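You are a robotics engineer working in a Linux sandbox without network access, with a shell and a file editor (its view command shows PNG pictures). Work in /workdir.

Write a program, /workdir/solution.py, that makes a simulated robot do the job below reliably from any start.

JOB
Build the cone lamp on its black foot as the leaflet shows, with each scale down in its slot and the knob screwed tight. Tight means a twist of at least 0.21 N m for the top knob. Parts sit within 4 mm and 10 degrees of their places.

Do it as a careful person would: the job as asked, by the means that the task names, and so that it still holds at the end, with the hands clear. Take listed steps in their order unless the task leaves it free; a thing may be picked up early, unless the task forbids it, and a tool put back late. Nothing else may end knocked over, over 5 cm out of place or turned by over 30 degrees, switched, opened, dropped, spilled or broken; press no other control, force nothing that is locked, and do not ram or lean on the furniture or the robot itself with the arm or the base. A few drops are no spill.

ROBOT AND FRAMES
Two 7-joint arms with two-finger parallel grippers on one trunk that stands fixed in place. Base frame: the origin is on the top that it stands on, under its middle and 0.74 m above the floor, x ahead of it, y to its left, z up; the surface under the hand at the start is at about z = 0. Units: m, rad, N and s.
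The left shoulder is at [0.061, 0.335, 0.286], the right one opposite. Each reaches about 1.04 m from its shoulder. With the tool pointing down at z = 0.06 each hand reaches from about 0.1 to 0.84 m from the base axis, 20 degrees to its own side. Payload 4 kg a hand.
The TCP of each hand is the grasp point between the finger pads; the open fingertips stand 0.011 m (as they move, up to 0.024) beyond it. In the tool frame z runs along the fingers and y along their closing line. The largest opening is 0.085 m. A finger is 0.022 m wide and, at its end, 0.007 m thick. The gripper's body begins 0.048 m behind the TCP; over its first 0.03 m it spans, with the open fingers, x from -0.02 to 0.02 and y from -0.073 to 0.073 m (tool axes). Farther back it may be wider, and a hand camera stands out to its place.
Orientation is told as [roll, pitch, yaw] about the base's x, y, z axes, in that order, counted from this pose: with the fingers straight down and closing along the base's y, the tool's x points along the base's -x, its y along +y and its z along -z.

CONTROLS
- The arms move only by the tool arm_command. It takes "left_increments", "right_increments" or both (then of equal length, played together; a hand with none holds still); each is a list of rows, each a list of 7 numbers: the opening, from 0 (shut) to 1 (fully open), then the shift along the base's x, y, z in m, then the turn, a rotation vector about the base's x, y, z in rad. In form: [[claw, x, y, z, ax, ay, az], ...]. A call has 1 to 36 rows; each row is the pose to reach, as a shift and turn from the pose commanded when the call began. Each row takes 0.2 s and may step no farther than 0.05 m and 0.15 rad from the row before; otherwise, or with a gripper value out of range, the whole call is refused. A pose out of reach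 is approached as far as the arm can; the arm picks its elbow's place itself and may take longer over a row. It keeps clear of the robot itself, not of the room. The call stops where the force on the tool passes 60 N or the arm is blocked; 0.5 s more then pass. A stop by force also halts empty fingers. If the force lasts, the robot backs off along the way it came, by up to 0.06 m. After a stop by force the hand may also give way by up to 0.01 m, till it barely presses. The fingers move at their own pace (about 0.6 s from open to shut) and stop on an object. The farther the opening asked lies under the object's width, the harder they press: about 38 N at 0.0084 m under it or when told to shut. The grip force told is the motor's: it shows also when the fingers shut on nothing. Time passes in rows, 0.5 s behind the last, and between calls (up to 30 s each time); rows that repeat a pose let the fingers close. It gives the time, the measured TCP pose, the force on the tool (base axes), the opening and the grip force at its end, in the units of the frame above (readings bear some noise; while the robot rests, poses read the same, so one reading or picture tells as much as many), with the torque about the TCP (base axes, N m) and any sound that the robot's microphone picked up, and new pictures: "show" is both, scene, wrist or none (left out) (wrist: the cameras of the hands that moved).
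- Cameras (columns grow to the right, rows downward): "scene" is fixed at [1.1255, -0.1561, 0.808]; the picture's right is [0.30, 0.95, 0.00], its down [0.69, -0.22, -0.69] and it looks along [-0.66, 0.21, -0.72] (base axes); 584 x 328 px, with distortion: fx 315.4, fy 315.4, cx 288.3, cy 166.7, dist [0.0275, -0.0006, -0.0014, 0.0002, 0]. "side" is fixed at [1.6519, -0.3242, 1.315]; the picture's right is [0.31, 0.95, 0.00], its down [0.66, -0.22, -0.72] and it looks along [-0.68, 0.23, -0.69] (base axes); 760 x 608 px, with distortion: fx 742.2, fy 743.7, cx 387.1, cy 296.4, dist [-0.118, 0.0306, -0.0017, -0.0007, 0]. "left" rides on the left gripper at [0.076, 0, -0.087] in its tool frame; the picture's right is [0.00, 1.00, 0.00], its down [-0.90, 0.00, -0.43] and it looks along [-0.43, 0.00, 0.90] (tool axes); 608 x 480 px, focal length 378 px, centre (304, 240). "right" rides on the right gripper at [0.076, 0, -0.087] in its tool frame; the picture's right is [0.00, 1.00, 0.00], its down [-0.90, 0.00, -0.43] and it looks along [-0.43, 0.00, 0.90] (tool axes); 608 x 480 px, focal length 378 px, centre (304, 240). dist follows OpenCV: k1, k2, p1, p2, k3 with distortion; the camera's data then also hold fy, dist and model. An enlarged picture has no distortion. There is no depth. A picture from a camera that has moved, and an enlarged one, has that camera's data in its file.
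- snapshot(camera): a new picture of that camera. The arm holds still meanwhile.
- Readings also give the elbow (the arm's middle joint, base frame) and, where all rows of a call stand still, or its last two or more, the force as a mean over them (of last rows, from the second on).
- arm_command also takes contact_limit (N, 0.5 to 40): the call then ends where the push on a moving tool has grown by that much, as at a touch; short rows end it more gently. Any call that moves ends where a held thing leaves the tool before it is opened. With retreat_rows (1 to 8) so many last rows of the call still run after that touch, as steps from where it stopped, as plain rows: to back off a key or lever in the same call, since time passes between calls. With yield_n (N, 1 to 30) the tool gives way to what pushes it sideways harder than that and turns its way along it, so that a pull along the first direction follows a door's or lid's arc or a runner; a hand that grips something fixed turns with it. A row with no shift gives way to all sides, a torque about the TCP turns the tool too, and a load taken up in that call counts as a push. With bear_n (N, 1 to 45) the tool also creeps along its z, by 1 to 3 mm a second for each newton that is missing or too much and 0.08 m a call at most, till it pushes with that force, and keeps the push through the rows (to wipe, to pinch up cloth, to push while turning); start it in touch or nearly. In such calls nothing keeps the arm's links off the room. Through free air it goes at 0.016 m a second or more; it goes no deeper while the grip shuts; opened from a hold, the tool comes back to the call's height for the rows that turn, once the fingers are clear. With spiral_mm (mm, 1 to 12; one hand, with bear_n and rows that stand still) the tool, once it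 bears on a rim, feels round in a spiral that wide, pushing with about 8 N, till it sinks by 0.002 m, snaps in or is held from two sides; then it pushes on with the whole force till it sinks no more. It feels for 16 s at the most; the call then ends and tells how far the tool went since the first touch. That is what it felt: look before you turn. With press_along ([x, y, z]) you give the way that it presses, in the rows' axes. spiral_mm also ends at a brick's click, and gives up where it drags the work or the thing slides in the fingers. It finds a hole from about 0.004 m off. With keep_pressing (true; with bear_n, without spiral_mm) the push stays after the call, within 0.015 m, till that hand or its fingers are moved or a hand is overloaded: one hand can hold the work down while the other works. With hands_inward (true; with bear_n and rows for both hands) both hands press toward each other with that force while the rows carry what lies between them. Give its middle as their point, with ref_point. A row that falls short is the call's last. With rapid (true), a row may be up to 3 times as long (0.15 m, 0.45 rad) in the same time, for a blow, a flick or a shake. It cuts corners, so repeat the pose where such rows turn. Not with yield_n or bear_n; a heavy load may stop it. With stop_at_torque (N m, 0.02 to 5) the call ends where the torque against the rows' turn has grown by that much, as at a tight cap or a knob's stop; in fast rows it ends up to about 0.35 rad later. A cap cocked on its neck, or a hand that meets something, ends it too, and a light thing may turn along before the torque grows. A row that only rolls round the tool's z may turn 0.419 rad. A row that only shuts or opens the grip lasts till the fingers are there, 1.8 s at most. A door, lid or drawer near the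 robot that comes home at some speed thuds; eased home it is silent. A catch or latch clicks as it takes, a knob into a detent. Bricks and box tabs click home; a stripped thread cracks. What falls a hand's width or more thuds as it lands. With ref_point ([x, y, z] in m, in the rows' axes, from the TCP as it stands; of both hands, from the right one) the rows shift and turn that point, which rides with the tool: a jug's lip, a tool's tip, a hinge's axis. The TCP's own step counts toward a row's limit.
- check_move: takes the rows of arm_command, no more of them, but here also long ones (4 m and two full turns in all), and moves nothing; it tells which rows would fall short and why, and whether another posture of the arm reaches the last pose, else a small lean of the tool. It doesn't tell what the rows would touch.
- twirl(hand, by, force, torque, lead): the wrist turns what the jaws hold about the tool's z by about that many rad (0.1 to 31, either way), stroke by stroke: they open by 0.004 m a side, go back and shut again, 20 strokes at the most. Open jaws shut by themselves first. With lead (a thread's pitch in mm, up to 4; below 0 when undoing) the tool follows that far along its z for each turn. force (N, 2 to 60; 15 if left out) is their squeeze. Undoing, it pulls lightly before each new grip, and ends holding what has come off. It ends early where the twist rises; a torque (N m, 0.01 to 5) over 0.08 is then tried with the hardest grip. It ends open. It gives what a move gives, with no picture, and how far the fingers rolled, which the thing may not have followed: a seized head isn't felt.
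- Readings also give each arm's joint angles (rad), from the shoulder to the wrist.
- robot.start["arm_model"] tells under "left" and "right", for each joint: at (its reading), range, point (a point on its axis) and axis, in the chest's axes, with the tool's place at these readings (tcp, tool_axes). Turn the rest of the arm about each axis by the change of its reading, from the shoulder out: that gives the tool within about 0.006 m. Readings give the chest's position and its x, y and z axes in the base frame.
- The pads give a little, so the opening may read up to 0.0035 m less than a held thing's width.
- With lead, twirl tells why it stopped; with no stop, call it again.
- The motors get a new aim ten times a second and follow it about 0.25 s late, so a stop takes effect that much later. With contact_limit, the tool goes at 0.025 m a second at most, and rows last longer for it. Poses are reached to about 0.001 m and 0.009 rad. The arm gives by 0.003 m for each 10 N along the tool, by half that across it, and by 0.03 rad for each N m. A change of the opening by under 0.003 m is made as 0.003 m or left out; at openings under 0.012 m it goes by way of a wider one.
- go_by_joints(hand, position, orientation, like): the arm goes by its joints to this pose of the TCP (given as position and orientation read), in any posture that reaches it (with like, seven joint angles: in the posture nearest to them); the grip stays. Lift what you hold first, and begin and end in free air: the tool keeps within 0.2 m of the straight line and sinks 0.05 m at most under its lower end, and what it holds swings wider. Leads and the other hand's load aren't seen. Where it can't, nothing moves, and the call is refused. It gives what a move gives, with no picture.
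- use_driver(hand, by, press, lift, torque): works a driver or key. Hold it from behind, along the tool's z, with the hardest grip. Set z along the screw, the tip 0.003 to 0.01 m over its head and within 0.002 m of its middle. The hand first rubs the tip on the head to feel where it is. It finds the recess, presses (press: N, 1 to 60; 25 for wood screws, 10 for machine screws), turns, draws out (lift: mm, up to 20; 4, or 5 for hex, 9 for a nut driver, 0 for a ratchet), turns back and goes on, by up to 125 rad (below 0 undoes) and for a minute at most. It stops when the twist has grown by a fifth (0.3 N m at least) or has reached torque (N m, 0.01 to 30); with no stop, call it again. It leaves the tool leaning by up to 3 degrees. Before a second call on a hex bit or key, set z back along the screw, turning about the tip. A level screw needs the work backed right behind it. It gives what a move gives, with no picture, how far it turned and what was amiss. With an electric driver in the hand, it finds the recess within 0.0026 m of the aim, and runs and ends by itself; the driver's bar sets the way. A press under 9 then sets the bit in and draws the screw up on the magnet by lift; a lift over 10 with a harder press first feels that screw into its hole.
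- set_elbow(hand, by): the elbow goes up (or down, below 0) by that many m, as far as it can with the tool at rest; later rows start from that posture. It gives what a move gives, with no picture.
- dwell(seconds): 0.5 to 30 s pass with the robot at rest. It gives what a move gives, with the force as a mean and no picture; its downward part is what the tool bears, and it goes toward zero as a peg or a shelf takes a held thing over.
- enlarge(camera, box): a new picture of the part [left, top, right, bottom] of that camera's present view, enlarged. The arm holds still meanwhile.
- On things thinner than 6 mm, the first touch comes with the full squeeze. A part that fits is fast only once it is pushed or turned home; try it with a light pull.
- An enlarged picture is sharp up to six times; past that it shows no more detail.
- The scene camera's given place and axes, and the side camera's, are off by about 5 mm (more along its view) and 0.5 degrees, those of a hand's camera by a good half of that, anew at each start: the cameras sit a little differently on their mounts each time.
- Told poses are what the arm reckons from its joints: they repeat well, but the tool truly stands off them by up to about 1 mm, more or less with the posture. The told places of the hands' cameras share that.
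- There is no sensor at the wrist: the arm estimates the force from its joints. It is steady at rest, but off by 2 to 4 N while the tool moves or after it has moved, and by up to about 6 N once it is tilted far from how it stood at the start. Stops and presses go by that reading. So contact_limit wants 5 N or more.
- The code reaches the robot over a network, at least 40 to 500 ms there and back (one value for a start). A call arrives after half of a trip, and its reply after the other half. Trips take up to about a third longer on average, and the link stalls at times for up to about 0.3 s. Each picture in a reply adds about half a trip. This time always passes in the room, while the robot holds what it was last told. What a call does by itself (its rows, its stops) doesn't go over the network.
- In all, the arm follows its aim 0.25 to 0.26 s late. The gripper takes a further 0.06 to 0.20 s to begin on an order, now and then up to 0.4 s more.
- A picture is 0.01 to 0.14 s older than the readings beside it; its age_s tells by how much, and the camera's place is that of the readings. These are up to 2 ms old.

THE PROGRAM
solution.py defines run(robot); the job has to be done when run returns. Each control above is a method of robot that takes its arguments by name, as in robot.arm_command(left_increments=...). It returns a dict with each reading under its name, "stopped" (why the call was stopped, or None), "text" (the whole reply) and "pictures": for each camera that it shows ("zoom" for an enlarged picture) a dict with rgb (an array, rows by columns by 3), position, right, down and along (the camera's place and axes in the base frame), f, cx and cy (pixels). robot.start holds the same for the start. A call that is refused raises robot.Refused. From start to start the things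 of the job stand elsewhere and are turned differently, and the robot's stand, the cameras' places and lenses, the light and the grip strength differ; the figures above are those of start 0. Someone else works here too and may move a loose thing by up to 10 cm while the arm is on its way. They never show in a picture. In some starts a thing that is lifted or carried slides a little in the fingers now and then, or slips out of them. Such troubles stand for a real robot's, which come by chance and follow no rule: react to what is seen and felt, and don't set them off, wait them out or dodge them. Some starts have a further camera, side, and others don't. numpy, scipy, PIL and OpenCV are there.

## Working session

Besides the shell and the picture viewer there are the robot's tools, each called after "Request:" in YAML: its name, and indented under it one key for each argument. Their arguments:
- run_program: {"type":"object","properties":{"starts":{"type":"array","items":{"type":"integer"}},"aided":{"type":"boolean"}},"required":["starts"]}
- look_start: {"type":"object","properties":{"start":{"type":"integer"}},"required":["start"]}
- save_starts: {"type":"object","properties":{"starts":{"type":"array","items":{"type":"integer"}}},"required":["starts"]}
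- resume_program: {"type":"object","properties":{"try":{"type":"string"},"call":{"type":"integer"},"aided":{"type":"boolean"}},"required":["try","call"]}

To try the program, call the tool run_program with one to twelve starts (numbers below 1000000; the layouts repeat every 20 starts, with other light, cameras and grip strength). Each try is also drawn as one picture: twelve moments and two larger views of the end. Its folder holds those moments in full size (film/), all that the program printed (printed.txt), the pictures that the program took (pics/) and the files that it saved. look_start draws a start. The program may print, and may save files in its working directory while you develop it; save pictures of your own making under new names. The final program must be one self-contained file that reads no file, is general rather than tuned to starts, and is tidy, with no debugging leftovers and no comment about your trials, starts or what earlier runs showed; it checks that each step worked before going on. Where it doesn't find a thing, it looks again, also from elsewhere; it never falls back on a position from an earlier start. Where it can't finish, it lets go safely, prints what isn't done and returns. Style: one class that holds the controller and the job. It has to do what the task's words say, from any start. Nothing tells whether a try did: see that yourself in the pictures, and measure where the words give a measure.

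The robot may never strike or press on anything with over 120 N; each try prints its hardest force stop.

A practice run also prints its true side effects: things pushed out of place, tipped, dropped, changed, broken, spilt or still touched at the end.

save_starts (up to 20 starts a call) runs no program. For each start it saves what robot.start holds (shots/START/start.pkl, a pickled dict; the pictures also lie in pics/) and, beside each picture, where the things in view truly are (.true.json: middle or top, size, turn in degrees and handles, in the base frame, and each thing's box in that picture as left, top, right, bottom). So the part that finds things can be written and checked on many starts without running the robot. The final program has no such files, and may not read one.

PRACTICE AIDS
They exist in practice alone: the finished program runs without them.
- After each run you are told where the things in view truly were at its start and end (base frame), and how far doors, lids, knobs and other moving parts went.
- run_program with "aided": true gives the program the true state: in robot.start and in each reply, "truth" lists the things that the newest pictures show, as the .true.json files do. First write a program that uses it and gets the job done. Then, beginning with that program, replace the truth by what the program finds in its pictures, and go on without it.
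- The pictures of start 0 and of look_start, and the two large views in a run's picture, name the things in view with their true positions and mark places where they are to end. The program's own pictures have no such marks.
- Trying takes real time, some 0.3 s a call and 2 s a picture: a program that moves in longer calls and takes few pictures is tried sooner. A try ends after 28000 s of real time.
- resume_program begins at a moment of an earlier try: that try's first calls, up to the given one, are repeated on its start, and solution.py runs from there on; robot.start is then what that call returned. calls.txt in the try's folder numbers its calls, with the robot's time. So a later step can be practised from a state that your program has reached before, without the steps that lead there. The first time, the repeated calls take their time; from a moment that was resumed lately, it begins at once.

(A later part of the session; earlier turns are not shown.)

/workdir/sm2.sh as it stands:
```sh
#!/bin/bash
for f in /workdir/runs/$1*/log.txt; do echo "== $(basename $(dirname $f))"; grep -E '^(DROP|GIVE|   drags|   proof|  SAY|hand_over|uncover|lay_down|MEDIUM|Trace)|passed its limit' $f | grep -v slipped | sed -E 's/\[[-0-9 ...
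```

Request:
run_program:
  starts: [240,241,242,243,244,245,246,247]

```text
start 240: the program ran to its end; ended at 4038 s after 1809 calls; force stops 0; side effects: none; picture: runs/059_start240/film.png
truly, at the start (base frame, m): light sleeve middle [0.453, 0.088, 0.052], turned -139.0 degrees; large lamp ring middle [0.622, -0.077, 0.029], turned 141.0 degrees; large veneer scale middle [0.743, -0.135, 0.069], turned 135.0 degrees; large veneer scale middle [0.673, -0.206, 0.069], turned 135.0 degrees; large veneer scale middle [0.602, -0.277, 0.069], turned 135.0 degrees; large veneer scale middle [0.791, -0.183, 0.069], turned -45.0 degrees; large veneer scale middle [0.72, -0.253, 0.069], turned -45.0 degrees; large veneer scale middle [0.65, -0.324, 0.069], turned -45.0 degrees; medium lamp ring middle [0.482, -0.194, 0.027], turned -125.0 degrees; medium veneer scale middle [0.28, 0.328, 0.078], turned 135.0 degrees; medium veneer scale middle [0.209, 0.258, 0.078], turned 135.0 degrees; medium veneer scale middle [0.138, 0.187, 0.078], turned 135.0 degrees; medium veneer scale middle [0.335, 0.273, 0.078], turned -45.0 degrees; medium veneer scale middle [0.265, 0.202, 0.078], turned -45.0 degrees; medium veneer scale middle [0.194, 0.131, 0.078], turned -45.0 degrees; small lamp ring middle [0.545, 0.146, 0.014], turned -18.0 degrees
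truly, at the end (base frame, m): light sleeve middle [0.438, -0.028, 0.072], turned -131.0 degrees; large lamp ring middle [0.438, -0.028, 0.134], turned 137.0 degrees; large veneer scale middle [0.377, -0.047, 0.092], turned -163.0 degrees; large veneer scale middle [0.499, -0.009, 0.092], turned 17.0 degrees; large veneer scale middle [0.453, 0.034, 0.092], turned 77.0 degrees; large veneer scale middle [0.392, 0.015, 0.092], turned 136.0 degrees; large veneer scale middle [0.424, -0.09, 0.092], turned -104.0 degrees; large veneer scale middle [0.485, -0.072, 0.092], turned -43.0 degrees; medium lamp ring middle [0.439, -0.028, 0.172], turned -165.0 degrees; medium veneer scale middle [0.382, -0.013, 0.141], turned 165.0 degrees; medium veneer scale middle [0.454, -0.085, 0.141], turned -76.0 degrees; medium veneer scale middle [0.481, 0.014, 0.141], turned 45.0 degrees; medium veneer scale middle [0.495, -0.043, 0.141], turned -15.0 degrees; medium veneer scale middle [0.423, 0.029, 0.141], turned 105.0 degrees; medium veneer scale middle [0.397, -0.069, 0.141], turned -135.0 degrees; small lamp ring middle [0.545, 0.147, 0.014], turned -18.0 degrees
medium done 2

start 241: the program ran to its end; ended at 1673 s after 866 calls; force stops 0; side effects: none; picture: runs/059_start241/film.png
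truly, at the start (base frame, m): light sleeve middle [0.688, 0.098, 0.016], turned -45.0 degrees; large lamp ring middle [0.651, -0.064, 0.029], turned 135.0 degrees; large veneer scale middle [0.743, -0.135, 0.069], turned 135.0 degrees; large veneer scale middle [0.673, -0.206, 0.069], turned 135.0 degrees; large veneer scale middle [0.602, -0.277, 0.069], turned 135.0 degrees; large veneer scale middle [0.791, -0.183, 0.069], turned -45.0 degrees; large veneer scale middle [0.72, -0.253, 0.069], turned -45.0 degrees; large veneer scale middle [0.65, -0.324, 0.069], turned -45.0 degrees; medium lamp ring middle [0.53, -0.202, 0.027], turned -100.0 degrees; medium veneer scale middle [0.28, 0.328, 0.078], turned 135.0 degrees; medium veneer scale middle [0.209, 0.258, 0.078], turned 135.0 degrees; medium veneer scale middle [0.138, 0.187, 0.078], turned 135.0 degrees; medium veneer scale middle [0.335, 0.273, 0.078], turned -45.0 degrees; medium veneer scale middle [0.265, 0.202, 0.078], turned -45.0 degrees; medium veneer scale middle [0.194, 0.131, 0.078], turned -45.0 degrees; small lamp ring middle [0.588, 0.096, 0.014], turned 151.0 degrees
truly, at the end (base frame, m): light sleeve middle [0.439, -0.028, 0.072], turned -40.0 degrees; large lamp ring middle [0.439, -0.028, 0.134], turned -165.0 degrees; large veneer scale middle [0.377, -0.045, 0.092], turned -164.0 degrees; large veneer scale middle [0.484, -0.073, 0.092], turned -46.0 degrees; large veneer scale middle [0.455, 0.034, 0.092], turned 76.0 degrees; large veneer scale middle [0.393, 0.017, 0.092], turned 136.0 degrees; large veneer scale middle [0.421, -0.089, 0.092], turned -108.0 degrees; large veneer scale middle [0.5, -0.012, 0.092], turned 15.0 degrees; medium lamp ring middle [0.439, -0.028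, 0.172], turned -165.0 degrees; medium veneer scale middle [0.454, -0.085, 0.141], turned -74.0 degrees; medium veneer scale middle [0.496, -0.043, 0.141], turned -14.0 degrees; medium veneer scale middle [0.48, 0.014, 0.141], turned 46.0 degrees; medium veneer scale middle [0.381, -0.013, 0.141], turned 165.0 degrees; medium veneer scale middle [0.423, 0.029, 0.141], turned 105.0 degrees; medium veneer scale middle [0.397, -0.071, 0.141], turned -135.0 degrees; small lamp ring middle [0.588, 0.096, 0.014], turned 151.0 degrees
medium done 2

start 242: the program ran to its end; ended at 2401 s after 1161 calls; force stops 0; side effects: none; picture: runs/059_start242/film.png
truly, at the start (base frame, m): light sleeve middle [0.541, 0.059, 0.052], turned 26.0 degrees; large lamp ring middle [0.651, -0.064, 0.029], turned 135.0 degrees; large veneer scale middle [0.743, -0.135, 0.069], turned 135.0 degrees; large veneer scale middle [0.673, -0.206, 0.069], turned 135.0 degrees; large veneer scale middle [0.602, -0.277, 0.069], turned 135.0 degrees; large veneer scale middle [0.791, -0.183, 0.069], turned -45.0 degrees; large veneer scale middle [0.72, -0.253, 0.069], turned -45.0 degrees; large veneer scale middle [0.65, -0.324, 0.069], turned -45.0 degrees; medium lamp ring middle [0.52, -0.18, 0.027], turned 50.0 degrees; medium veneer scale middle [0.28, 0.328, 0.078], turned 135.0 degrees; medium veneer scale middle [0.209, 0.258, 0.078], turned 135.0 degrees; medium veneer scale middle [0.138, 0.187, 0.078], turned 135.0 degrees; medium veneer scale middle [0.335, 0.273, 0.078], turned -45.0 degrees; medium veneer scale middle [0.265, 0.202, 0.078], turned -45.0 degrees; medium veneer scale middle [0.194, 0.131, 0.078], turned -45.0 degrees; small lamp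 ring middle [0.537, 0.158, 0.014], turned 51.0 degrees
truly, at the end (base frame, m): light sleeve middle [0.439, -0.028, 0.072], turned 12.0 degrees; large lamp ring middle [0.439, -0.028, 0.134], turned -165.0 degrees; large veneer scale middle [0.377, -0.045, 0.092], turned -165.0 degrees; large veneer scale middle [0.456, 0.033, 0.092], turned 73.0 degrees; large veneer scale middle [0.5, -0.012, 0.092], turned 15.0 degrees; large veneer scale middle [0.393, 0.016, 0.092], turned 136.0 degrees; large veneer scale middle [0.423, -0.09, 0.092], turned -104.0 degrees; large veneer scale middle [0.484, -0.073, 0.092], turned -45.0 degrees; medium lamp ring middle [0.439, -0.028, 0.172], turned 16.0 degrees; medium veneer scale middle [0.455, -0.085, 0.141], turned -76.0 degrees; medium veneer scale middle [0.496, -0.042, 0.141], turned -13.0 degrees; medium veneer scale middle [0.48, 0.014, 0.141], turned 46.0 degrees; medium veneer scale middle [0.382, -0.013, 0.141], turned 165.0 degrees; medium veneer scale middle [0.423, 0.029, 0.141], turned 106.0 degrees; medium veneer scale middle [0.397, -0.07, 0.141], turned -135.0 degrees; small lamp ring middle [0.537, 0.159, 0.014], turned 51.0 degrees
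medium done 3

start 243: the program ran to its end; ended at 1286 s after 730 calls; force stops 0; side effects: none; picture: runs/059_start243/film.png
truly, at the start (base frame, m): light sleeve middle [0.536, 0.074, 0.052], turned -169.0 degrees; large lamp ring middle [0.651, -0.064, 0.029], turned 135.0 degrees; large veneer scale middle [0.743, -0.135, 0.069], turned 135.0 degrees; large veneer scale middle [0.673, -0.206, 0.069], turned 135.0 degrees; large veneer scale middle [0.602, -0.277, 0.069], turned 135.0 degrees; large veneer scale middle [0.791, -0.183, 0.069], turned -45.0 degrees; large veneer scale middle [0.72, -0.253, 0.069], turned -45.0 degrees; large veneer scale middle [0.65, -0.324, 0.069], turned -45.0 degrees; medium lamp ring middle [0.509, -0.182, 0.027], turned 145.0 degrees; medium veneer scale middle [0.28, 0.328, 0.078], turned 135.0 degrees; medium veneer scale middle [0.209, 0.258, 0.078], turned 135.0 degrees; medium veneer scale middle [0.138, 0.187, 0.078], turned 135.0 degrees; medium veneer scale middle [0.335, 0.273, 0.078], turned -45.0 degrees; medium veneer scale middle [0.265, 0.202, 0.078], turned -45.0 degrees; medium veneer scale middle [0.194, 0.131, 0.078], turned -45.0 degrees; small lamp ring middle [0.621, 0.106, 0.011], turned -155.0 degrees
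truly, at the end (base frame, m): light sleeve middle [0.438, -0.029, 0.072], turned -171.0 degrees; large lamp ring middle [0.438, -0.029, 0.134], turned -166.0 degrees; large veneer scale middle [0.377, -0.044, 0.092], turned -166.0 degrees; large veneer scale middle [0.5, -0.013, 0.092], turned 14.0 degrees; large veneer scale middle [0.456, 0.033, 0.092], turned 74.0 degrees; large veneer scale middle [0.394, 0.017, 0.092], turned 136.0 degrees; large veneer scale middle [0.483, -0.074, 0.092], turned -46.0 degrees; large veneer scale middle [0.421, -0.09, 0.092], turned -106.0 degrees; medium lamp ring middle [0.438, -0.028, 0.172], turned 75.0 degrees; medium veneer scale middle [0.162, 0.421, 0.02], turned 148.0 degrees; medium veneer scale middle [0.454, -0.086, 0.141], turned -75.0 degrees; medium veneer scale middle [0.48, 0.013, 0.141], turned 45.0 degrees; medium veneer scale middle [0.495, -0.044, 0.141], turned -15.0 degrees; medium veneer scale middle [0.263, 0.18, 0.029], turned -55.0 degrees; medium veneer scale middle [0.381, -0.013, 0.141], turned 165.0 degrees; small lamp ring middle [0.621, 0.106, 0.011], turned -155.0 degrees

start 244: the program ran to its end; ended at 2170 s after 1152 calls; force stops 0; side effects: none; picture: runs/059_start244/film.png
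truly, at the start (base frame, m): light sleeve middle [0.601, 0.028, 0.052], turned 135.0 degrees; large lamp ring middle [0.679, -0.038, 0.029], turned 123.0 degrees; large veneer scale middle [0.743, -0.135, 0.069], turned 135.0 degrees; large veneer scale middle [0.673, -0.206, 0.069], turned 135.0 degrees; large veneer scale middle [0.602, -0.277, 0.069], turned 135.0 degrees; large veneer scale middle [0.791, -0.183, 0.069], turned -45.0 degrees; large veneer scale middle [0.72, -0.253, 0.069], turned -45.0 degrees; large veneer scale middle [0.65, -0.324, 0.069], turned -45.0 degrees; medium lamp ring middle [0.52, -0.158, 0.027], turned -97.0 degrees; medium veneer scale middle [0.28, 0.328, 0.078], turned 135.0 degrees; medium veneer scale middle [0.209, 0.258, 0.078], turned 135.0 degrees; medium veneer scale middle [0.138, 0.187, 0.078], turned 135.0 degrees; medium veneer scale middle [0.335, 0.273, 0.078], turned -45.0 degrees; medium veneer scale middle [0.265, 0.202, 0.078], turned -45.0 degrees; medium veneer scale middle [0.194, 0.131, 0.078], turned -45.0 degrees; small lamp ring middle [0.565, 0.117, 0.014], turned -59.0 degrees
truly, at the end (base frame, m): light sleeve middle [0.438, -0.029, 0.072], turned 128.0 degrees; large lamp ring middle [0.439, -0.028, 0.134], turned 75.0 degrees; large veneer scale middle [0.377, -0.044, 0.092], turned -165.0 degrees; large veneer scale middle [0.501, -0.012, 0.092], turned 14.0 degrees; large veneer scale middle [0.456, 0.033, 0.092], turned 75.0 degrees; large veneer scale middle [0.394, 0.017, 0.092], turned 135.0 degrees; large veneer scale middle [0.422, -0.089, 0.092], turned -106.0 degrees; large veneer scale middle [0.483, -0.074, 0.092], turned -46.0 degrees; medium lamp ring middle [0.439, -0.028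, 0.172], turned -165.0 degrees; medium veneer scale middle [0.382, -0.012, 0.141], turned 164.0 degrees; medium veneer scale middle [0.481, 0.014, 0.141], turned 45.0 degrees; medium veneer scale middle [0.423, 0.029, 0.141], turned 106.0 degrees; medium veneer scale middle [0.496, -0.043, 0.141], turned -15.0 degrees; medium veneer scale middle [0.397, -0.07, 0.141], turned -135.0 degrees; medium veneer scale middle [0.454, -0.085, 0.141], turned -75.0 degrees; small lamp ring middle [0.565, 0.117, 0.014], turned -59.0 degrees
medium done 3

start 245: the program ran to its end; ended at 2572 s after 1157 calls; force stops 0; side effects: none; picture: runs/059_start245/film.png
truly, at the start (base frame, m): light sleeve middle [0.704, 0.086, 0.017], turned -47.0 degrees; large lamp ring middle [0.618, -0.028, 0.029], turned 42.0 degrees; large veneer scale middle [0.743, -0.135, 0.069], turned 135.0 degrees; large veneer scale middle [0.673, -0.206, 0.069], turned 135.0 degrees; large veneer scale middle [0.602, -0.277, 0.069], turned 135.0 degrees; large veneer scale middle [0.791, -0.183, 0.069], turned -45.0 degrees; large veneer scale middle [0.72, -0.254, 0.069], turned -45.0 degrees; large veneer scale middle [0.65, -0.324, 0.069], turned -45.0 degrees; medium lamp ring middle [0.522, -0.204, 0.027], turned 171.0 degrees; medium veneer scale middle [0.28, 0.328, 0.078], turned 135.0 degrees; medium veneer scale middle [0.209, 0.258, 0.078], turned 135.0 degrees; medium veneer scale middle [0.138, 0.187, 0.078], turned 135.0 degrees; medium veneer scale middle [0.335, 0.273, 0.078], turned -45.0 degrees; medium veneer scale middle [0.265, 0.202, 0.078], turned -45.0 degrees; medium veneer scale middle [0.194, 0.131, 0.078], turned -45.0 degrees; small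 lamp ring middle [0.489, 0.079, 0.014], turned -110.0 degrees
truly, at the end (base frame, m): light sleeve middle [0.438, -0.029, 0.072], turned -35.0 degrees; large lamp ring middle [0.438, -0.029, 0.134], turned 75.0 degrees; large veneer scale middle [0.377, -0.046, 0.092], turned -165.0 degrees; large veneer scale middle [0.5, -0.013, 0.092], turned 15.0 degrees; large veneer scale middle [0.484, -0.074, 0.092], turned -45.0 degrees; large veneer scale middle [0.393, 0.016, 0.092], turned 135.0 degrees; large veneer scale middle [0.422, -0.091, 0.092], turned -105.0 degrees; large veneer scale middle [0.455, 0.032, 0.092], turned 75.0 degrees; medium lamp ring middle [0.438, -0.029, 0.172], turned 135.0 degrees; medium veneer scale middle [0.454, -0.086, 0.141], turned -74.0 degrees; medium veneer scale middle [0.496, -0.045, 0.141], turned -15.0 degrees; medium veneer scale middle [0.481, 0.012, 0.141], turned 44.0 degrees; medium veneer scale middle [0.381, -0.014, 0.141], turned 165.0 degrees; medium veneer scale middle [0.112, 0.047, 0.022], turned 114.0 degrees; medium veneer scale middle [0.397, -0.071, 0.141], turned -135.0 degrees; small lamp ring middle [0.489, 0.078, 0.014], turned -110.0 degrees

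start 246: the program ran to its end; ended at 2885 s after 1335 calls; force stops 0; side effects: none; picture: runs/059_start246/film.png
truly, at the start (base frame, m): light sleeve middle [0.725, 0.06, 0.016], turned 138.0 degrees; large lamp ring middle [0.651, -0.064, 0.029], turned 135.0 degrees; large veneer scale middle [0.743, -0.135, 0.069], turned 135.0 degrees; large veneer scale middle [0.673, -0.206, 0.069], turned 135.0 degrees; large veneer scale middle [0.602, -0.277, 0.069], turned 135.0 degrees; large veneer scale middle [0.791, -0.183, 0.069], turned -45.0 degrees; large veneer scale middle [0.72, -0.254, 0.069], turned -45.0 degrees; large veneer scale middle [0.65, -0.324, 0.069], turned -45.0 degrees; medium lamp ring middle [0.493, -0.172, 0.027], turned 93.0 degrees; medium veneer scale middle [0.28, 0.328, 0.078], turned 135.0 degrees; medium veneer scale middle [0.209, 0.258, 0.078], turned 135.0 degrees; medium veneer scale middle [0.138, 0.187, 0.078], turned 135.0 degrees; medium veneer scale middle [0.335, 0.273, 0.078], turned -45.0 degrees; medium veneer scale middle [0.265, 0.202, 0.078], turned -45.0 degrees; medium veneer scale middle [0.194, 0.131, 0.078], turned -45.0 degrees; small lamp ring middle [0.561, 0.024, 0.014], turned 68.0 degrees
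truly, at the end (base frame, m): light sleeve middle [0.438, -0.029, 0.072], turned 46.0 degrees; large lamp ring middle [0.438, -0.028, 0.134], turned -167.0 degrees; large veneer scale middle [0.377, -0.043, 0.092], turned -167.0 degrees; large veneer scale middle [0.501, -0.014, 0.092], turned 13.0 degrees; large veneer scale middle [0.482, -0.075, 0.092], turned -46.0 degrees; large veneer scale middle [0.395, 0.018, 0.092], turned 131.0 degrees; large veneer scale middle [0.42, -0.089, 0.092], turned -107.0 degrees; large veneer scale middle [0.457, 0.033, 0.092], turned 74.0 degrees; medium lamp ring middle [0.439, -0.029, 0.172], turned 75.0 degrees; medium veneer scale middle [0.496, -0.044, 0.141], turned -15.0 degrees; medium veneer scale middle [0.454, -0.086, 0.141], turned -76.0 degrees; medium veneer scale middle [0.481, 0.013, 0.141], turned 45.0 degrees; medium veneer scale middle [0.382, -0.014, 0.141], turned 165.0 degrees; medium veneer scale middle [0.423, 0.028, 0.141], turned 105.0 degrees; medium veneer scale middle [0.397, -0.07, 0.141], turned -136.0 degrees; small lamp ring middle [0.561, 0.024, 0.014], turned 68.0 degrees
medium done 3

start 247: the program ran to its end; ended at 1706 s after 956 calls; force stops 0; side effects: none; picture: runs/059_start247/film.png
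truly, at the start (base frame, m): light sleeve middle [0.479, 0.223, 0.052], turned -56.0 degrees; large lamp ring middle [0.625, -0.112, 0.029], turned -37.0 degrees; large veneer scale middle [0.743, -0.135, 0.069], turned 135.0 degrees; large veneer scale middle [0.673, -0.206, 0.069], turned 135.0 degrees; large veneer scale middle [0.602, -0.277, 0.069], turned 135.0 degrees; large veneer scale middle [0.791, -0.183, 0.069], turned -45.0 degrees; large veneer scale middle [0.72, -0.253, 0.069], turned -45.0 degrees; large veneer scale middle [0.65, -0.324, 0.069], turned -45.0 degrees; medium lamp ring middle [0.504, -0.189, 0.027], turned 150.0 degrees; medium veneer scale middle [0.28, 0.328, 0.078], turned 135.0 degrees; medium veneer scale middle [0.209, 0.258, 0.078], turned 135.0 degrees; medium veneer scale middle [0.138, 0.187, 0.078], turned 135.0 degrees; medium veneer scale middle [0.335, 0.273, 0.078], turned -45.0 degrees; medium veneer scale middle [0.265, 0.202, 0.078], turned -45.0 degrees; medium veneer scale middle [0.194, 0.131, 0.078], turned -45.0 degrees; small lamp ring middle [0.556, 0.055, 0.014], turned -167.0 degrees
truly, at the end (base frame, m): light sleeve middle [0.439, -0.028, 0.072], turned -64.0 degrees; large lamp ring middle [0.439, -0.028, 0.134], turned 15.0 degrees; large veneer scale middle [0.377, -0.045, 0.092], turned -164.0 degrees; large veneer scale middle [0.454, 0.034, 0.092], turned 77.0 degrees; large veneer scale middle [0.484, -0.073, 0.092], turned -45.0 degrees; large veneer scale middle [0.393, 0.016, 0.092], turned 137.0 degrees; large veneer scale middle [0.422, -0.09, 0.092], turned -104.0 degrees; large veneer scale middle [0.5, -0.011, 0.092], turned 17.0 degrees; medium lamp ring middle [0.439, -0.028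, 0.172], turned 135.0 degrees; medium veneer scale middle [0.382, -0.012, 0.141], turned 163.0 degrees; medium veneer scale middle [0.456, -0.085, 0.141], turned -72.0 degrees; medium veneer scale middle [0.481, 0.014, 0.141], turned 45.0 degrees; medium veneer scale middle [0.496, -0.043, 0.141], turned -13.0 degrees; medium veneer scale middle [0.423, 0.029, 0.141], turned 106.0 degrees; medium veneer scale middle [0.398, -0.07, 0.141], turned -135.0 degrees; small lamp ring middle [0.556, 0.055, 0.014], turned -167.0 degrees
medium done 3
```

```bash
cd /workdir && cp -r src src_059 && ./sm2.sh 059 44
```

```text
== 059_start240
 proof large ring yaw 1.1 lean 0.3 [100 66 9.5] 0.90;DROP yaw -45 lean 0.6 [-292 -99 246]; proof yaw 42 lean 91 [-298 -88 16] 0.64; proof yaw 42 lean 91 [-298 -88 16] 0.63; drags 21r way [ 0. 258] tilt 8 to yaw 42; proof yaw 131 lean 90 [-307 138 17] 0.63;hand_over #664 t=1324 cpu=122; AGAIN: the doesn't show in the fingers.;lay_down #686 t=1376 cpu=124; proof yaw -150 lean 90 [167 105 17] 0.62;hand_over #756 t=1537 cpu=149; AGAIN: the doesn't show in the fingers.;lay_down #776 t=1579 cpu=150; proof yaw -153 lean 91 [145 124 16] 0.63;hand_over #852 t=1746 cpu=175; AGAIN: the doesn't show in the fingers.;lay_down #871 t=1788 cpu=177; proof yaw -177 lean 91 [146 124 16] 0.62; drags 2l way [-39 -23] tilt 14 to yaw -126; proof yaw -176 lean 90 [125 111 16] 0.64; drags 3l way [82 47] tilt 45 to yaw 72; proof yaw 88 lean 71 [147 102 17] 0.69; drags 6r way [-92 -25] tilt 14 to yaw -169; proof yaw 160 lean 90 [89 77 16] 0.60; drags 3l way [116 -31] tilt 25 to yaw 82; proof yaw 52 lean 71 [126 36 17] 0.69; drags 3l way [-60 104] tilt 14 to yaw 53; proof yaw 142 lean 89 [70 95 16] 0.63; drags 3l way [82 0.] tilt 25 to yaw 79; proof yaw 74 lean 71 [110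 91 17] 0.68;hand_over #1354 t=3082 cpu=555;DROP yaw -44 lean 0.6 [-292 99 239]; proof yaw -103 lean 90 [-291 11 17] 0.64;hand_over #1458 t=3306 cpu=583; AGAIN: there is no way to bring the to its place.; proof yaw -102 lean 89 [-291 11 17] 0.64;hand_over #1489 t=3370 cpu=586; AGAIN: the doesn't show in the fingers.;lay_down #1509 t=3412 cpu=589; proof yaw -43 lean 90 [76 126 17] 0.63;hand_over #1570 t=3545 cpu=612; AGAIN: the doesn't show in the fingers.;lay_down #1588 t=3580 cpu=614; proof yaw -30 lean 90 [61 125 16] 0.63;
== 059_start241
DROP yaw -45 lean 0.7 [-292 0.5 239]; proof yaw -29 lean 70 [-301 14 15] 0.69;hand_over #467 t=852 cpu=65;DROP yaw -44 lean 0.8 [-297 0.8 249]; proof yaw 103 lean 76 [-206 32 17] 0.63; proof yaw 114 lean 90 [-208 31 17] 0.66; drags 27r way [ 0. 145] tilt 14 to yaw 115; proof yaw 88 lean 73 [-198 150 17] 0.64;hand_over #739 t=1435 cpu=171; AGAIN: there is no way to bring the to its place.; proof yaw 45 lean 37 [-202 145 18] 0.70;hand_over #790 t=1544 cpu=194;MEDIUM DONE;
== 059_start242
DROP yaw -44 lean 0.7 [-298 -99 229]; proof yaw 110 lean 142 [-217 -92 25] 0.68; proof yaw 110 lean 142 [-217 -92 25] 0.67; drags 23r way [ 0. 233] tilt 14 to yaw 111; proof yaw 142 lean 142 [-223 134 25] 0.65;hand_over #599 t=1130 cpu=127; proof yaw -32 lean 139 [-264 117 23] 0.69;hand_over #655 t=1254 cpu=154;DROP yaw -45 lean 0.5 [-297 -100 207]; proof yaw 88 lean 142 [-214 -99 25] 0.69; drags 25r way [ 0. 258] tilt 14 to yaw 88; proof yaw 48 lean 142 [-202 130 25] 0.66;hand_over #830 t=1661 cpu=240;DROP yaw -45 lean 0.6 [-294 -0.6 200]; proof yaw 150 lean 178 [-222 13 22] 0.66; drags 21r way [ -0. -170] tilt 8 to yaw 151; proof yaw -129 lean 141 [-233 56 25] 0.71; drags 27r way [ 0. 195] tilt 14 to yaw 174; proof yaw -42 lean 138 [-261 187 14] 0.65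;hand_over #1078 t=2252 cpu=386;MEDIUM DONE;
== 059_start243
 proof yaw 147 lean 71 [-483 89 6.3] 0.75;DROP yaw -45 lean 0.7 [-291 0.4 197]; proof yaw -53 lean 70 [-300 -10 15] 0.69; AGAIN: the left hand was stopped on its way.; proof yaw 147 lean 71 [-483 89 6.3] 0.74; drags none;uncover #613 t=1047 cpu=104; AGAIN: there is no way to take the fallen medium scale.; AGAIN: the left hand was stopped on its way.; proof yaw 147 lean 71 [-483 89 6.2] 0.74; drags none;uncover #651 t=1122 cpu=116; AGAIN: there is no way to take the fallen medium scale.; AGAIN: the left hand was stopped on its way.; proof yaw 147 lean 71 [-483 89 6.2] 0.75; drags none;uncover #689 t=1196 cpu=128; AGAIN: there is no way to take the fallen medium scale.; AGAIN: the left hand was stopped on its way.; proof yaw 147 lean 71 [-483 89 6.3] 0.74; drags none;uncover #727 t=1270 cpu=141; SAY Stopping: there is no way to take the fallen medium scale. Not do;
== 059_start244
DROP yaw -45 lean 0.7 [-299 -0.6 213]; proof yaw 134 lean 141 [-225 -0. 25] 0.64;hand_over #461 t=777 cpu=66; AGAIN: the doesn't show in the fingers.;lay_down #486 t=825 cpu=69; proof yaw 38 lean 142 [277 -96 25] 0.72; drags 4r way [-96 0.] tilt 25 to yaw 39; proof yaw 1.5 lean 142 [250 -91 25] 0.69;hand_over #712 t=1265 cpu=149;DROP yaw -45 lean 0.6 [-299 -0.2 232]; proof yaw 65 lean 142 [-231 23 25] 0.70; drags 15r way [ 0. 132] tilt 8 to yaw 66; proof yaw 57 lean 142 [-228 138 25] 0.66;hand_over #873 t=1618 cpu=209;DROP yaw -44 lean 0.5 [-294 -0.6 217]; proof yaw -159 lean 89 [-215 40 17] 0.61; drags 20r way [ 0. 32] tilt 0 to yaw -177; proof yaw 179 lean 89 [-211 43 16] 0.57; proof yaw 178 lean 87 [-210 43 18] 0.56;hand_over #1068 t=2020 cpu=286;MEDIUM DONE;
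== 059_start245
DROP yaw -44 lean 0.9 [-297 1.4 252]; proof yaw 104 lean 140 [-240 9.6 26] 0.66; proof yaw 105 lean 140 [-240 10 25] 0.66; drags 12l way [ 0. 183] tilt 0 to yaw 79; proof yaw -3.8 lean 142 [-259 -39 25] 0.62; drags 13l way [ 0. 221] tilt 8 to yaw -4; proof yaw -61 lean 141 [-246 168 25] 0.67;hand_over #663 t=1423 cpu=176;DROP yaw -44 lean 1.1 [-301 -100 229]; proof yaw -156 lean 142 [-212 -117 25] 0.62;hand_over #781 t=1688 cpu=204;DROP yaw -44 lean 1.0 [-297 -99 232]; proof yaw 133 lean 142 [-222 -101 24] 0.62;hand_over #883 t=1933 cpu=230; proof yaw 112 lean 90 [-258 -202 8.5] 0.63; drags none;uncover #964 t=2118 cpu=269; AGAIN: there is no way to take the fallen medium scale.; proof yaw 112 lean 90 [-258 -202 9.] 0.64; drags none;uncover #1002 t=2205 cpu=282; AGAIN: there is no way to take the fallen medium scale.; proof yaw 112 lean 90 [-258 -202 8.7] 0.63; drags none;uncover #1040 t=2291 cpu=295; AGAIN: there is no way to take the fallen medium scale.; proof yaw 112 lean 90 [-258 -202 8.7] 0.63; drags none;uncover #1078 t=2380 cpu=308; AGAIN: there is no way to take the fallen medium scale.; proof yaw 112 lean 90 [-258 -202 9.1] 0.63; drags none;uncover #1116 t=2465 cpu=320; AGAIN: there is no way to take the fallen medium scale.; proof yaw 112 lean 90 [-258 -202 8.4] 0.63; drags none;uncover #1154 t=2552 cpu=334; SAY Stopping: there is no way to take the fallen medium scale. Not do;
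== 059_start246
DROP yaw -44 lean 0.8 [-301 -0.3 229]; proof yaw 139 lean 140 [-214 -0.2 26] 0.66;hand_over #447 t=810 cpu=65;DROP yaw -44 lean 0.9 [-300 -0. 199]; proof yaw 144 lean 178 [-206 -2.5 23] 0.63; proof yaw 144 lean 178 [-207 -2.5 23] 0.64; drags 24r way [ 0. 32] tilt 8 to yaw 118; proof yaw 140 lean 178 [-202 -0.5 22] 0.64; drags 24r way [31 8.] tilt 0 to yaw 119; proof yaw 141 lean 178 [-208 -0.6 22] 0.65; drags 39r way [ 0. 208] tilt 14 to yaw 85; proof yaw 18 lean 141 [-251 -72 26] 0.72; drags 14r way [ 0. 245] tilt 8 to yaw 19; proof yaw 150 lean 91 [-235 -63 58] 0.39; proof yaw -145 lean 36 [-235 -48 26] 0.44; proof yaw 38 lean 142 [-247 -127 25] 0.69; drags 16r way [ 0. 270] tilt 0 to yaw 38; proof yaw 44 lean 142 [-250 138 25] 0.71;hand_over #1001 t=2139 cpu=340;DROP yaw -44 lean 0.7 [-301 -100 204]; proof yaw 79 lean 177 [-206 -94 22] 0.56; drags 24r way [12 43] tilt 0 to yaw 49; proof yaw 62 lean 142 [-216 -83 25] 0.65; drags 23r way [ 0. 245] tilt 14 to yaw 63; proof yaw 59 lean 142 [-204 121 24] 0.66;hand_over #1228 t=2692 cpu=471; proof yaw 61 lean 142 [-211 134 25] 0.66;hand_over #1262 t=2760 cpu=474;MEDIUM DONE;
== 059_start247
DROP yaw -45 lean 0.7 [-301 -0.5 244]; proof yaw 133 lean 141 [-214 -1.9 25] 0.63;hand_over #445 t=737 cpu=64;DROP yaw -44 lean 0.7 [-289 -0.5 209]; proof yaw 129 lean 90 [-304 2.8 15] 0.67;hand_over #580 t=985 cpu=94;DROP yaw -45 lean 0.6 [-294 -0.2 194]; proof yaw 105 lean 178 [-212 -23 22] 0.54; proof yaw 105 lean 178 [-213 -23 22] 0.51; proof yaw 105 lean 178 [-213 -23 22] 0.52; drags 24r way [ 0. 208] tilt 8 to yaw 84; proof yaw -1.1 lean 142 [-258 67 25] 0.61;hand_over #880 t=1580 cpu=195;MEDIUM DONE;
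```

```bash
cd /workdir && grep -n -B12 -A3 "stopped on its way" runs/059_start243/log.txt | cut -c1-260 | head -60; grep -n "slipped" runs/059_start243/log.txt | head; sed -n 1,80p dev.py
```

```text
366-    feel #571 True off [ 0.4 -0.   0.5] F [ 0.7  0.2 -1.1] M [ 0.  -0.6 -1.6]
367-    locate medium ring v83 [ 0.   0.3  0.  -0.   0.1 -0.2] share 0.56 n 234
368-    refine medium scale v83 [ 0.9  0.3  0.8 -0.2 -0.6 -0.1] share 0.81 n 110
369-insert_scale medium ring #574 t=979 cpu=91
370-retrieve medium scale #574 t=979 cpu=91
371-search medium scale #574 t=979 cpu=91
372-    refine medium scale v84 [-2.3  1.5 -1.7  1.   0.3 -0.2] share 0.85 n 112
373-    refine medium scale v84 [ 0.6 -2.  -0.4 -0.4  0.1  2.2] share 0.00 n 81
374-    refine medium scale v84 [ 0.6 -1.4 -0.2 -0.4 -0.4  2.2] share 0.01 n 81
375-    refine medium scale v84 [ 0.6 -0.1 -0.  -0.  -0.1  0.3] share 0.03 n 21
376-    detect medium scale v84 [0. 0. 0.] yaw 0.0 lean 0.0 share 0.00 n 0
377-      #589 arm_command  ["left hand out of reach, approached as far as the arm can: row 10 (row 10: the arm would meet the robot's body; short by 0.004 m and 0.105 rad)"]
378:  SAY Trying again: the left hand was stopped on its way.
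379-insert_scale medium ring #589 t=1010 cpu=92
380-retrieve medium scale #589 t=1010 cpu=92
381-search medium scale #589 t=1010 cpu=92
--
395-   drags none
396-uncover medium scale #613 t=1047 cpu=104
397-  SAY Trying again: there is no way to take the fallen medium scale.
398-insert_scale medium ring #613 t=1047 cpu=104
399-retrieve medium scale #613 t=1047 cpu=104
400-search medium scale #613 t=1047 cpu=104
401-    refine medium scale v91 [-2.4  1.4 -2.   1.   0.6 -0.3] share 0.86 n 112
402-    refine medium scale v91 [-3.4 -0.3  0.4  0.5 -0.7 -1.8] share 0.02 n 81
403-    refine medium scale v91 [-2.1  0.8  0.1 -0.   0.7  0.6] share 0.02 n 81
404-    refine medium scale v91 [ 1.3  0.2 -0.  -0.  -0.1  0.8] share 0.05 n 19
405-    detect medium scale v91 [0. 0. 0.] yaw 0.0 lean 0.0 share 0.00 n 0
406-      #627 arm_command  ["left hand out of reach, approached as far as the arm can: row 10 (row 10: the arm would meet the robot's body; short by 0.004 m and 0.105 rad)"]
407:  SAY Trying again: the left hand was stopped on its way.
408-insert_scale medium ring #627 t=1084 cpu=104
409-retrieve medium scale #627 t=1084 cpu=104
410-search medium scale #627 t=1084 cpu=104
--
424-   drags none
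425-uncover medium scale #651 t=1122 cpu=116
426-  SAY Trying again: there is no way to take the fallen medium scale.
427-insert_scale medium ring #651 t=1122 cpu=116
428-retrieve medium scale #651 t=1122 cpu=116
429-search medium scale #651 t=1122 cpu=116
430-    refine medium scale v98 [-2.3  1.7 -1.9  1.2  0.7 -0.5] share 0.85 n 112
431-    refine medium scale v98 [-0.3 -0.6 -0.1  0.2 -0.2  0.5] share 0.01 n 81
432-    refine medium scale v98 [ 0.4  0.6  0.1  0.3 -0.1 -0.1] share 0.01 n 81
433-    refine medium scale v98 [ 0.7  0.8  0.1  0.  -0.   1.2] share 0.03 n 20
434-    detect medium scale v98 [0. 0. 0.] yaw 0.0 lean 0.0 share 0.00 n 0
435-      #665 arm_command  ["left hand out of reach, approached as far as the arm can: row 10 (row 10: the arm would meet the robot's body; short by 0.004 m and 0.105 rad)"]
436:  SAY Trying again: the left hand was stopped on its way.
437-insert_scale medium ring #665 t=1159 cpu=116
438-retrieve medium scale #665 t=1159 cpu=116
439-search medium scale #665 t=1159 cpu=116
--
453-   drags none
454-uncover medium scale #689 t=1196 cpu=128
455-  SAY Trying again: there is no way to take the fallen medium scale.
456-insert_scale medium ring #689 t=1196 cpu=128
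457-retrieve medium scale #689 t=1196 cpu=128
458-search medium scale #689 t=1196 cpu=128
459-    refine medium scale v105 [-2.   1.4 -1.7  1.   0.5 -0.3] share 0.85 n 112
460-    refine medium scale v105 [-2.8  1.3  0.3  0.1  0.2  0.2] share 0.01 n 78
461-    refine medium scale v105 [-1.4  1.1  0.2  0.1  0.3  1.2] share 0.02 n 81
247:  SAY Trying again: the medium scale slipped out of the fingers.
293:  SAY Trying again: the medium scale slipped out of the fingers.


# ======== DEV
import sys, time, traceback, pickle, os
from PIL import Image
np.set_printoptions(precision=1, suppress=True, linewidth=200)
LOG = None
def log(*a):
    print(*a, file=LOG, flush=True)
def six(T): return np.r_[twist(T)[:3] * 1000, twist(T)[3:] / DEG]
def where(T): return f"{(T[:3,3]*1000).round(1)} yaw {heading(T)/DEG:.1f} lean {lean(T)/DEG:.1f}"
def draw(v, shape, T, im, others=()):
    E = visible(v, shape, T, others)
    if len(E) < 1: return
    f = probe(v, E, T, 2); e = misfit(v, E, T, f); ok = (np.abs(e) < 1.2) & (f[2] > .3)
    for u, o in zip(project(v, carry(T, E[:, :3])), ok): cv2.circle(im, (int(u[0]*16), int(u[1]*16)), 14, (0,255,0) if o else (255,0,255), -1, cv2.LINE_AA, 4)
import builtins
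def print(*a, **k):
    builtins.print(*a, **k)
    if 'file' not in k and LOG: log('  SAY', *a)
_refine, _locate, _detect = refine, locate, detect
DEPTH = [0]
def _wrap(f, tag):
    def g(shape, *a, **k):
        DEPTH[0] += 1
        try: r = f(shape, *a, **k)
        finally: DEPTH[0] -= 1
        out = r
        if tag == 'tumbled': r = max(r, key=weight, default=NO_FIT)
        if DEPTH[0] == 0 and LOG and len(a[0] if tag in ('detect', 'tumbled') else a[1]) and shape is not POST_TIP and not (shape is FOOT_RIM and tag != 'detect'):
            views = a[0] if tag in ('detect', 'tumbled') else a[1]
            d = where(r.T) if tag in ('detect', 'tumbled') else six(inv(a[0]) @ r.T)
            if tag == 'tumbled': d = f"{(r.T[:3,3]*1000).round()} {Rotation.from_matrix(r.T[:3,:3]).as_euler('ZYX',degrees=True).round()} weight {weight(r):.2f}"
            log(f"    {tag} {getattr(shape,'name','held')} v{views[-1].n} {d} share {r.share:.2f} n {r.count}")
            others = a[-1] if isinstance(a[-1], list) else ()
            for v in views:
                if not hasattr(v, 'im'): v.im = (255*(v.rgb/255.)**(1/1.4)).astype(np.uint8)
                if tag != 'locate' or hasattr(shape, 'name'):
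                    draw(v, shape, r.T, v.im, others)
                Image.fromarray(v.im).save(f'v{v.n}.jpg', quality=88)
        return out
    return g
refine, locate, detect = _wrap(_refine, 'refine'), _wrap(_locate, 'locate'), _wrap(_detect, 'detect')
tumbled = _wrap(tumbled, 'tumbled')
ALL = [FOOT, SLEEVE, KNOB, LEAFLET, *RINGS, *SCALES, *(r.board for r in RACKS), PEG]
class Dev(Lamp):
    calls = 0; nv = 0
    def call(self, control, **k):
        r = Lamp.call(self, control, **k); self.calls += 1
        if control == 'arm_command':
            h = self.hands['right_increments' in k]
            print(self.calls, h.name, *r[h.name + '_joint angles'], '|', *r[h.name + '_position'], '|', *posture(h.shoulder, self.tcp(h)).round(2), '|', *r[h.name + '_elbow'], file=JOINTS, flush=True)
        extra = [l for l in r['text'].split('\n') if l.strip() and not l.startswith(('left_', 'right_', 'chest', 't:', 'left joints', 'right joints', 'stopped in row', 'hardest press', 'stops so far'))]
        if control not in ('snapshot', 'enlarge') and (r.get('stopped') or extra): log(f"      #{self.calls} {control} {(r.get('stopped') or '').replace('the force on the tool changed by as much as was asked; the commanded pose now lies on the row'+chr(39)+'s line, as far along as the tool got','touch')} {extra}")
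        return r
    def save(self):
        class P(pickle.Pickler):
            def persistent_id(s, o): return next((i for i, x in enumerate(ALL) if o is x), None)
        with open(f'state{self.calls}.pkl', 'wb') as f: P(f).dump({k: v for k, v in self.__dict__.items() if k not in ('robot', 'readings', 'cpu', 'troubles')})
    def restore(self, path):
        class U(pickle.Unpickler):
            def persistent_load(s, i): return ALL[i]
        self.__dict__.update(U(open(path, 'rb')).load())
        for t in self.things: t.__dict__.setdefault('seen', True)
    def look(self, hand, *things, **k):
        v = Lamp.look(self, hand, *things, **k); self.nv += 1; v.n = self.nv
        pickle.dump(dict(rgb=v.rgb, T=v.T, told=v.told, f=v.f, centre=v.centre, fingers=v.fingers, tcp=self.tcp(hand), hand=hand.name, hold=hand.hold if hand.load else None,
                         things=[(t.shape.name, t.T) for t in self.things]), open(f'v{v.n}.pkl', 'wb'))
        return v
    def feel(self, hand, goal, *a, **k):
        r = Lamp.feel(self, hand, goal, *a, **k); T = self.tcp(hand)
        log(f"    feel #{self.calls} {r} off {(T[:3,3]-goal[:3,3])*1000} F {np.array(self.readings[hand.name+'_force'])} M {np.array(self.readings[hand.name+'_wrist_torque'])*10}")
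        return r
    def grasp(self, hand, *a):
        r = Lamp.grasp(self, hand, *a)
        log(f"    grip {r} w {self.width(hand)*1000:.1f} f {self.readings[hand.name+'_finger_force']} F {np.array(self.readings[hand.name+'_force'])}")
        return r
    def plan(self, part, *a, **k):
        p = Lamp.plan(self, part, *a, **k)
        if sys._getframe(1).f_code.co_name not in ('take', 'make_reachable', 'set_aside', 'retrieve'): pass
```

```bash
cd /workdir && ls runs/059_start243 | grep -v '^v[0-9]' | tr '\n' ' '; echo; awk '$1>=580 && $1<=592' runs/059_start243/joints.txt; sed -n 225,300p runs/059_start243/log.txt | cut -c1-200 | grep -v refine; grep -h "out of reach" runs/05[2-9]*/log.txt | sed -E 's/.*\(row [0-9]+: //' | cut -c1-50 | sort | uniq -c | sort -rn | head
```

```text
calls.txt film film.png joints.txt log.txt pics printed.txt solution.py state140.pkl state164.pkl state188.pkl state212.pkl state235.pkl state261.pkl state283.pkl state306.pkl state311.pkl state336.pkl state350.pkl state393.pkl state416.pkl state429.pkl state490.pkl state514.pkl state545.pkl state574.pkl state589.pkl state613.pkl state627.pkl state651.pkl state665.pkl state689.pkl state703.pkl state72.pkl state727.pkl state98.pkl 
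580 left -0.791 -0.314 -0.171 2.19 -0.133 0.827 0.187 | 0.3217 0.4794 0.3091 | 0.5 0.17 0.3 0.01 0.82 -0.0 | -0.0359 0.2411 0.6859
581 left -1.164 -0.401 -0.321 2.142 -0.122 1.155 -0.653 | 0.2318 0.4707 0.312 | 0.56 0.15 0.33 0.08 1.15 -1.01 | -0.011 0.1789 0.672
582 left -1.573 -0.511 -0.436 2.155 -0.035 1.419 -1.372 | 0.1253 0.4423 0.3102 | 0.61 0.13 0.33 0.17 1.47 -1.98 | 0.055 0.1219 0.6519
583 left -1.573 -0.508 -0.438 2.154 -0.033 1.419 -1.372 | 0.1255 0.4426 0.3102 | 0.61 0.13 0.33 0.17 1.47 -1.97 | 0.054 0.123 0.6521
585 left -1.573 -0.508 -0.438 2.154 -0.033 1.419 -1.372 | 0.1255 0.4426 0.3102 | 0.61 0.13 0.33 0.17 1.47 -1.97 | 0.054 0.123 0.6521
586 left -1.122 -0.503 -0.419 2.183 -0.026 1.414 -0.716 | 0.1578 0.4027 0.302 | 0.2 0.13 0.32 0.15 1.46 -1.29 | -0.0339 0.1482 0.6531
587 left -0.658 -0.496 -0.389 2.211 -0.016 1.41 -0.072 | 0.1697 0.3563 0.2938 | -0.2 0.13 0.31 0.14 1.44 -0.61 | -0.1041 0.211 0.6549
588 left -0.222 -0.496 -0.389 2.239 -0.012 1.405 0.578 | 0.1622 0.3114 0.2861 | -0.62 0.13 0.31 0.13 1.43 0.05 | -0.138 0.2911 0.655
589 left 1.112 -0.44 0.131 2.274 0.166 1.445 0.38 | 0.1471 0.2861 0.2799 | -0.9 0.13 0.3 0.12 1.42 0.48 | -0.0139 0.492 0.667
590 left 1.112 -0.44 0.131 2.274 0.166 1.445 0.38 | 0.1471 0.2862 0.28 | -0.9 0.13 0.3 0.12 1.42 0.48 | -0.0139 0.492 0.667
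591 left 0.73 -0.435 0.351 2.206 0.265 1.152 -0.066 | 0.2767 0.3172 0.2982 | -0.15 0.15 0.31 0.05 1.1 0.25 | -0.0671 0.4508 0.6689
592 left 0.353 -0.422 0.548 2.21 0.433 0.909 -0.501 | 0.3212 0.4791 0.3089 | 0.51 0.17 0.3 -0.01 0.82 0.01 | -0.0969 0.3939 0.6708
    feel #319 True off [-0.2 -0.   0.4] F [ 0.2  1.9 -0.2] M [-1.5 -0.5 -2.3]
    locate large ring v49 [-0.   0.   0.3  0.  -0.  -0. ] share 0.77 n 196
    locate held v50 [ 0.2  0.6  0.2  0.1 -0.1  0. ] share 0.82 n 287
    locate held v50 [0.3 0.6 0.1 0.1 8.5 0. ] share 0.82 n 287
    locate held v50 [ 0.2  0.6  0.2  0.1 -8.7  0. ] share 0.82 n 287
    locate held v50 [ 1.4  0.6 -0.9 -0.  13.5 -0. ] share 0.46 n 285
    locate held v50 [-3.9  0.1  1.2 -1.6 -6.4 -0.8] share 0.40 n 284
    locate medium ring v50 [-0.  0. -0. -0.  0.  0.] share 0.82 n 287
    feel #328 True off [0.5 0.2 0.4] F [0.5 1.5 0.1] M [ 0.5 -1.2 -1.3]
    feel #329 True off [ 0.4  0.3 -0.2] F [ 1.2  1.7 -0.3] M [ 2.3 -1.6 -0.6]
    feel #330 True off [0.7 0.2 2.8] F [-1.   0.4  3.5] M [ 0.4 -1.3 -1.3]
    feel #331 True off [0.7 0.2 0. ] F [ 0.1  1.  -0.4] M [ 0.8 -2.1 -1. ]
    feel #333 True off [ 0.6 -0.3  0.2] F [ 2.2 -0.5 -1.4] M [ 4.3  2.2 -2.4]
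    locate medium ring v51 [-0.  -0.1 -0.3  0.  -0.   0. ] share 0.89 n 383
insert_scale medium ring #336 t=552 cpu=37
    locate medium scale v52 [ 0.2 -0.7  0.9 -0.  -1.  -0. ] share 0.81 n 110
    feel #346 True off [-0.3  0.  -0.2] F [ 1.3 -1.8 -0.1] M [ 3.7 -0.2  2.2]
    grip True w 11.9 f 27.8 F [ 1.4 -1.7  0.1]
    feel #348 True off [0.2 0.1 0.7] F [ 0.8  0.9 -2.3] M [-2.5 -0.8 -1.7]
      #349 arm_command stopped in row 3 (left hand): the held thing left the tool; the commanded pose is now the measured one []
  SAY Trying again: the medium scale slipped out of the fingers.
insert_scale medium ring #350 t=576 cpu=38
retrieve medium scale #350 t=576 cpu=38
search medium scale #350 t=576 cpu=38
    detect medium scale v53 [0. 0. 0.] yaw 0.0 lean 0.0 share 0.00 n 0
    tumbled medium scale v57 [186. 406.   6.] [149. -71.  -0.] weight 0.62 share 0.82 n 466
    detect medium scale v57 [0. 0. 0.] yaw 0.0 lean 0.0 share 0.00 n 0
    locate medium scale v58 [-0.1  0.  -0.2 -0.  -0.2 -0.1] share 0.81 n 96
    locate medium scale v59 [-1.7 -0.6 -0.8 -1.1 -0.1  1.1] share 0.82 n 105
    locate medium scale v60 [-0.1 -0.1 -0.1 -0.1  0.3  0.2] share 0.83 n 111
    locate medium scale v61 [-1.1  0.8 -0.3  0.7  0.3 -0.2] share 0.77 n 112
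   proof medium scale [186.2 404.7   6.3] yaw 147.1 lean 71.0 kit [[-483.9   89.1    6.3]] moved 1.2 0.75
   plan medium scale at [186.2 404.7   6.3] yaw 147.1 lean 71.0: right cost 275.0 tool lean 51 lift [ 0.  0. 45.] posture [ 0.9  1.3 -1.9]
insert_scale medium ring #393 t=669 cpu=61
    locate medium scale v62 [ 1.4  0.4  0.7 -0.1 -0.9  0. ] share 0.81 n 110
    feel #399 True off [0.2 0.1 0.2] F [2.7 0.5 0.2] M [-2.7  3.7  3.3]
    grip True w 11.9 f 24.9 F [1.6 0.2 0.8]
    feel #401 True off [0.1 0.1 0.2] F [-0.5  1.3  0. ] M [-2.8 -1.1 -0.8]
    locate medium ring v63 [-0.2 -0.3  0.4  0.   0.  -0.1] share 0.70 n 150
    locate held v63 [ 0.4  0.1 -0.2  0.2 -0.4  0. ] share 0.77 n 107
    locate held v63 [ 0.4  0.2 -0.3  0.2  8.2  0. ] share 0.77 n 107
    locate held v63 [ 0.1  0.3  0.2  0.3 -8.8 -0.1] share 0.75 n 106
    locate held v63 [ 0.5 -0.5 -4.  -0.5  4.8  0.4] share 0.24 n 108
    locate held v63 [-0.2  0.5  4.7  0.4 -2.6 -0.3] share 0.31 n 82
    feel #409 True off [ 0.1 -0.  -0.3] F [-0.5  0.6  0.7] M [-0.8  0.   1.9]
    feel #410 True off [ 0.1 -0.3  1.9] F [-0.5  0.8  4.5] M [-0.3  0.3  1.4]
    feel #411 True off [ 0.2 -0.4  0. ] F [0.2 0.  1.4] M [-0.4  0.2  1.3]
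    feel #413 True off [-0.2 -0.2 -0.4] F [-0.4  0.2 -1.9] M [-1.3 -2.5 -1.8]
    locate medium ring v64 [-0.2 -0.1  0.3  0.   0.1 -0.2] share 0.70 n 311
insert_scale medium ring #416 t=702 cpu=62
    locate medium scale v65 [ 1.   0.1  0.8 -0.1 -0.7 -0. ] share 0.79 n 110
    feel #422 True off [ 0.2  0.4 -0.8] F [-1.1  0.3  0.3] M [ 0.3 -1.8  1.3]
    grip True w 11.9 f 29.8 F [-1.1  0.2  0.6]
    feel #424 True off [ 0.7  0.3 -0. ] F [-0.5  2.1 -0.6] M [-2.6  0.  -1.4]
DROP medium scale [260.1 205.6 197.8] yaw -45.0 lean 0.7 kit [[-291.     0.4  197.8]]
  SAY Trying again: the medium scale slipped out of the fingers.
insert_scale medium ring #429 t=722 cpu=63
retrieve medium scale #429 t=722 cpu=63
search medium scale #429 t=722 cpu=63
      4 the arm would meet the robot's body; short by 0.00
      1 joint 6 at its end (1 is at the shoulder); short b
```

View /workdir/runs/059_start243/film.png

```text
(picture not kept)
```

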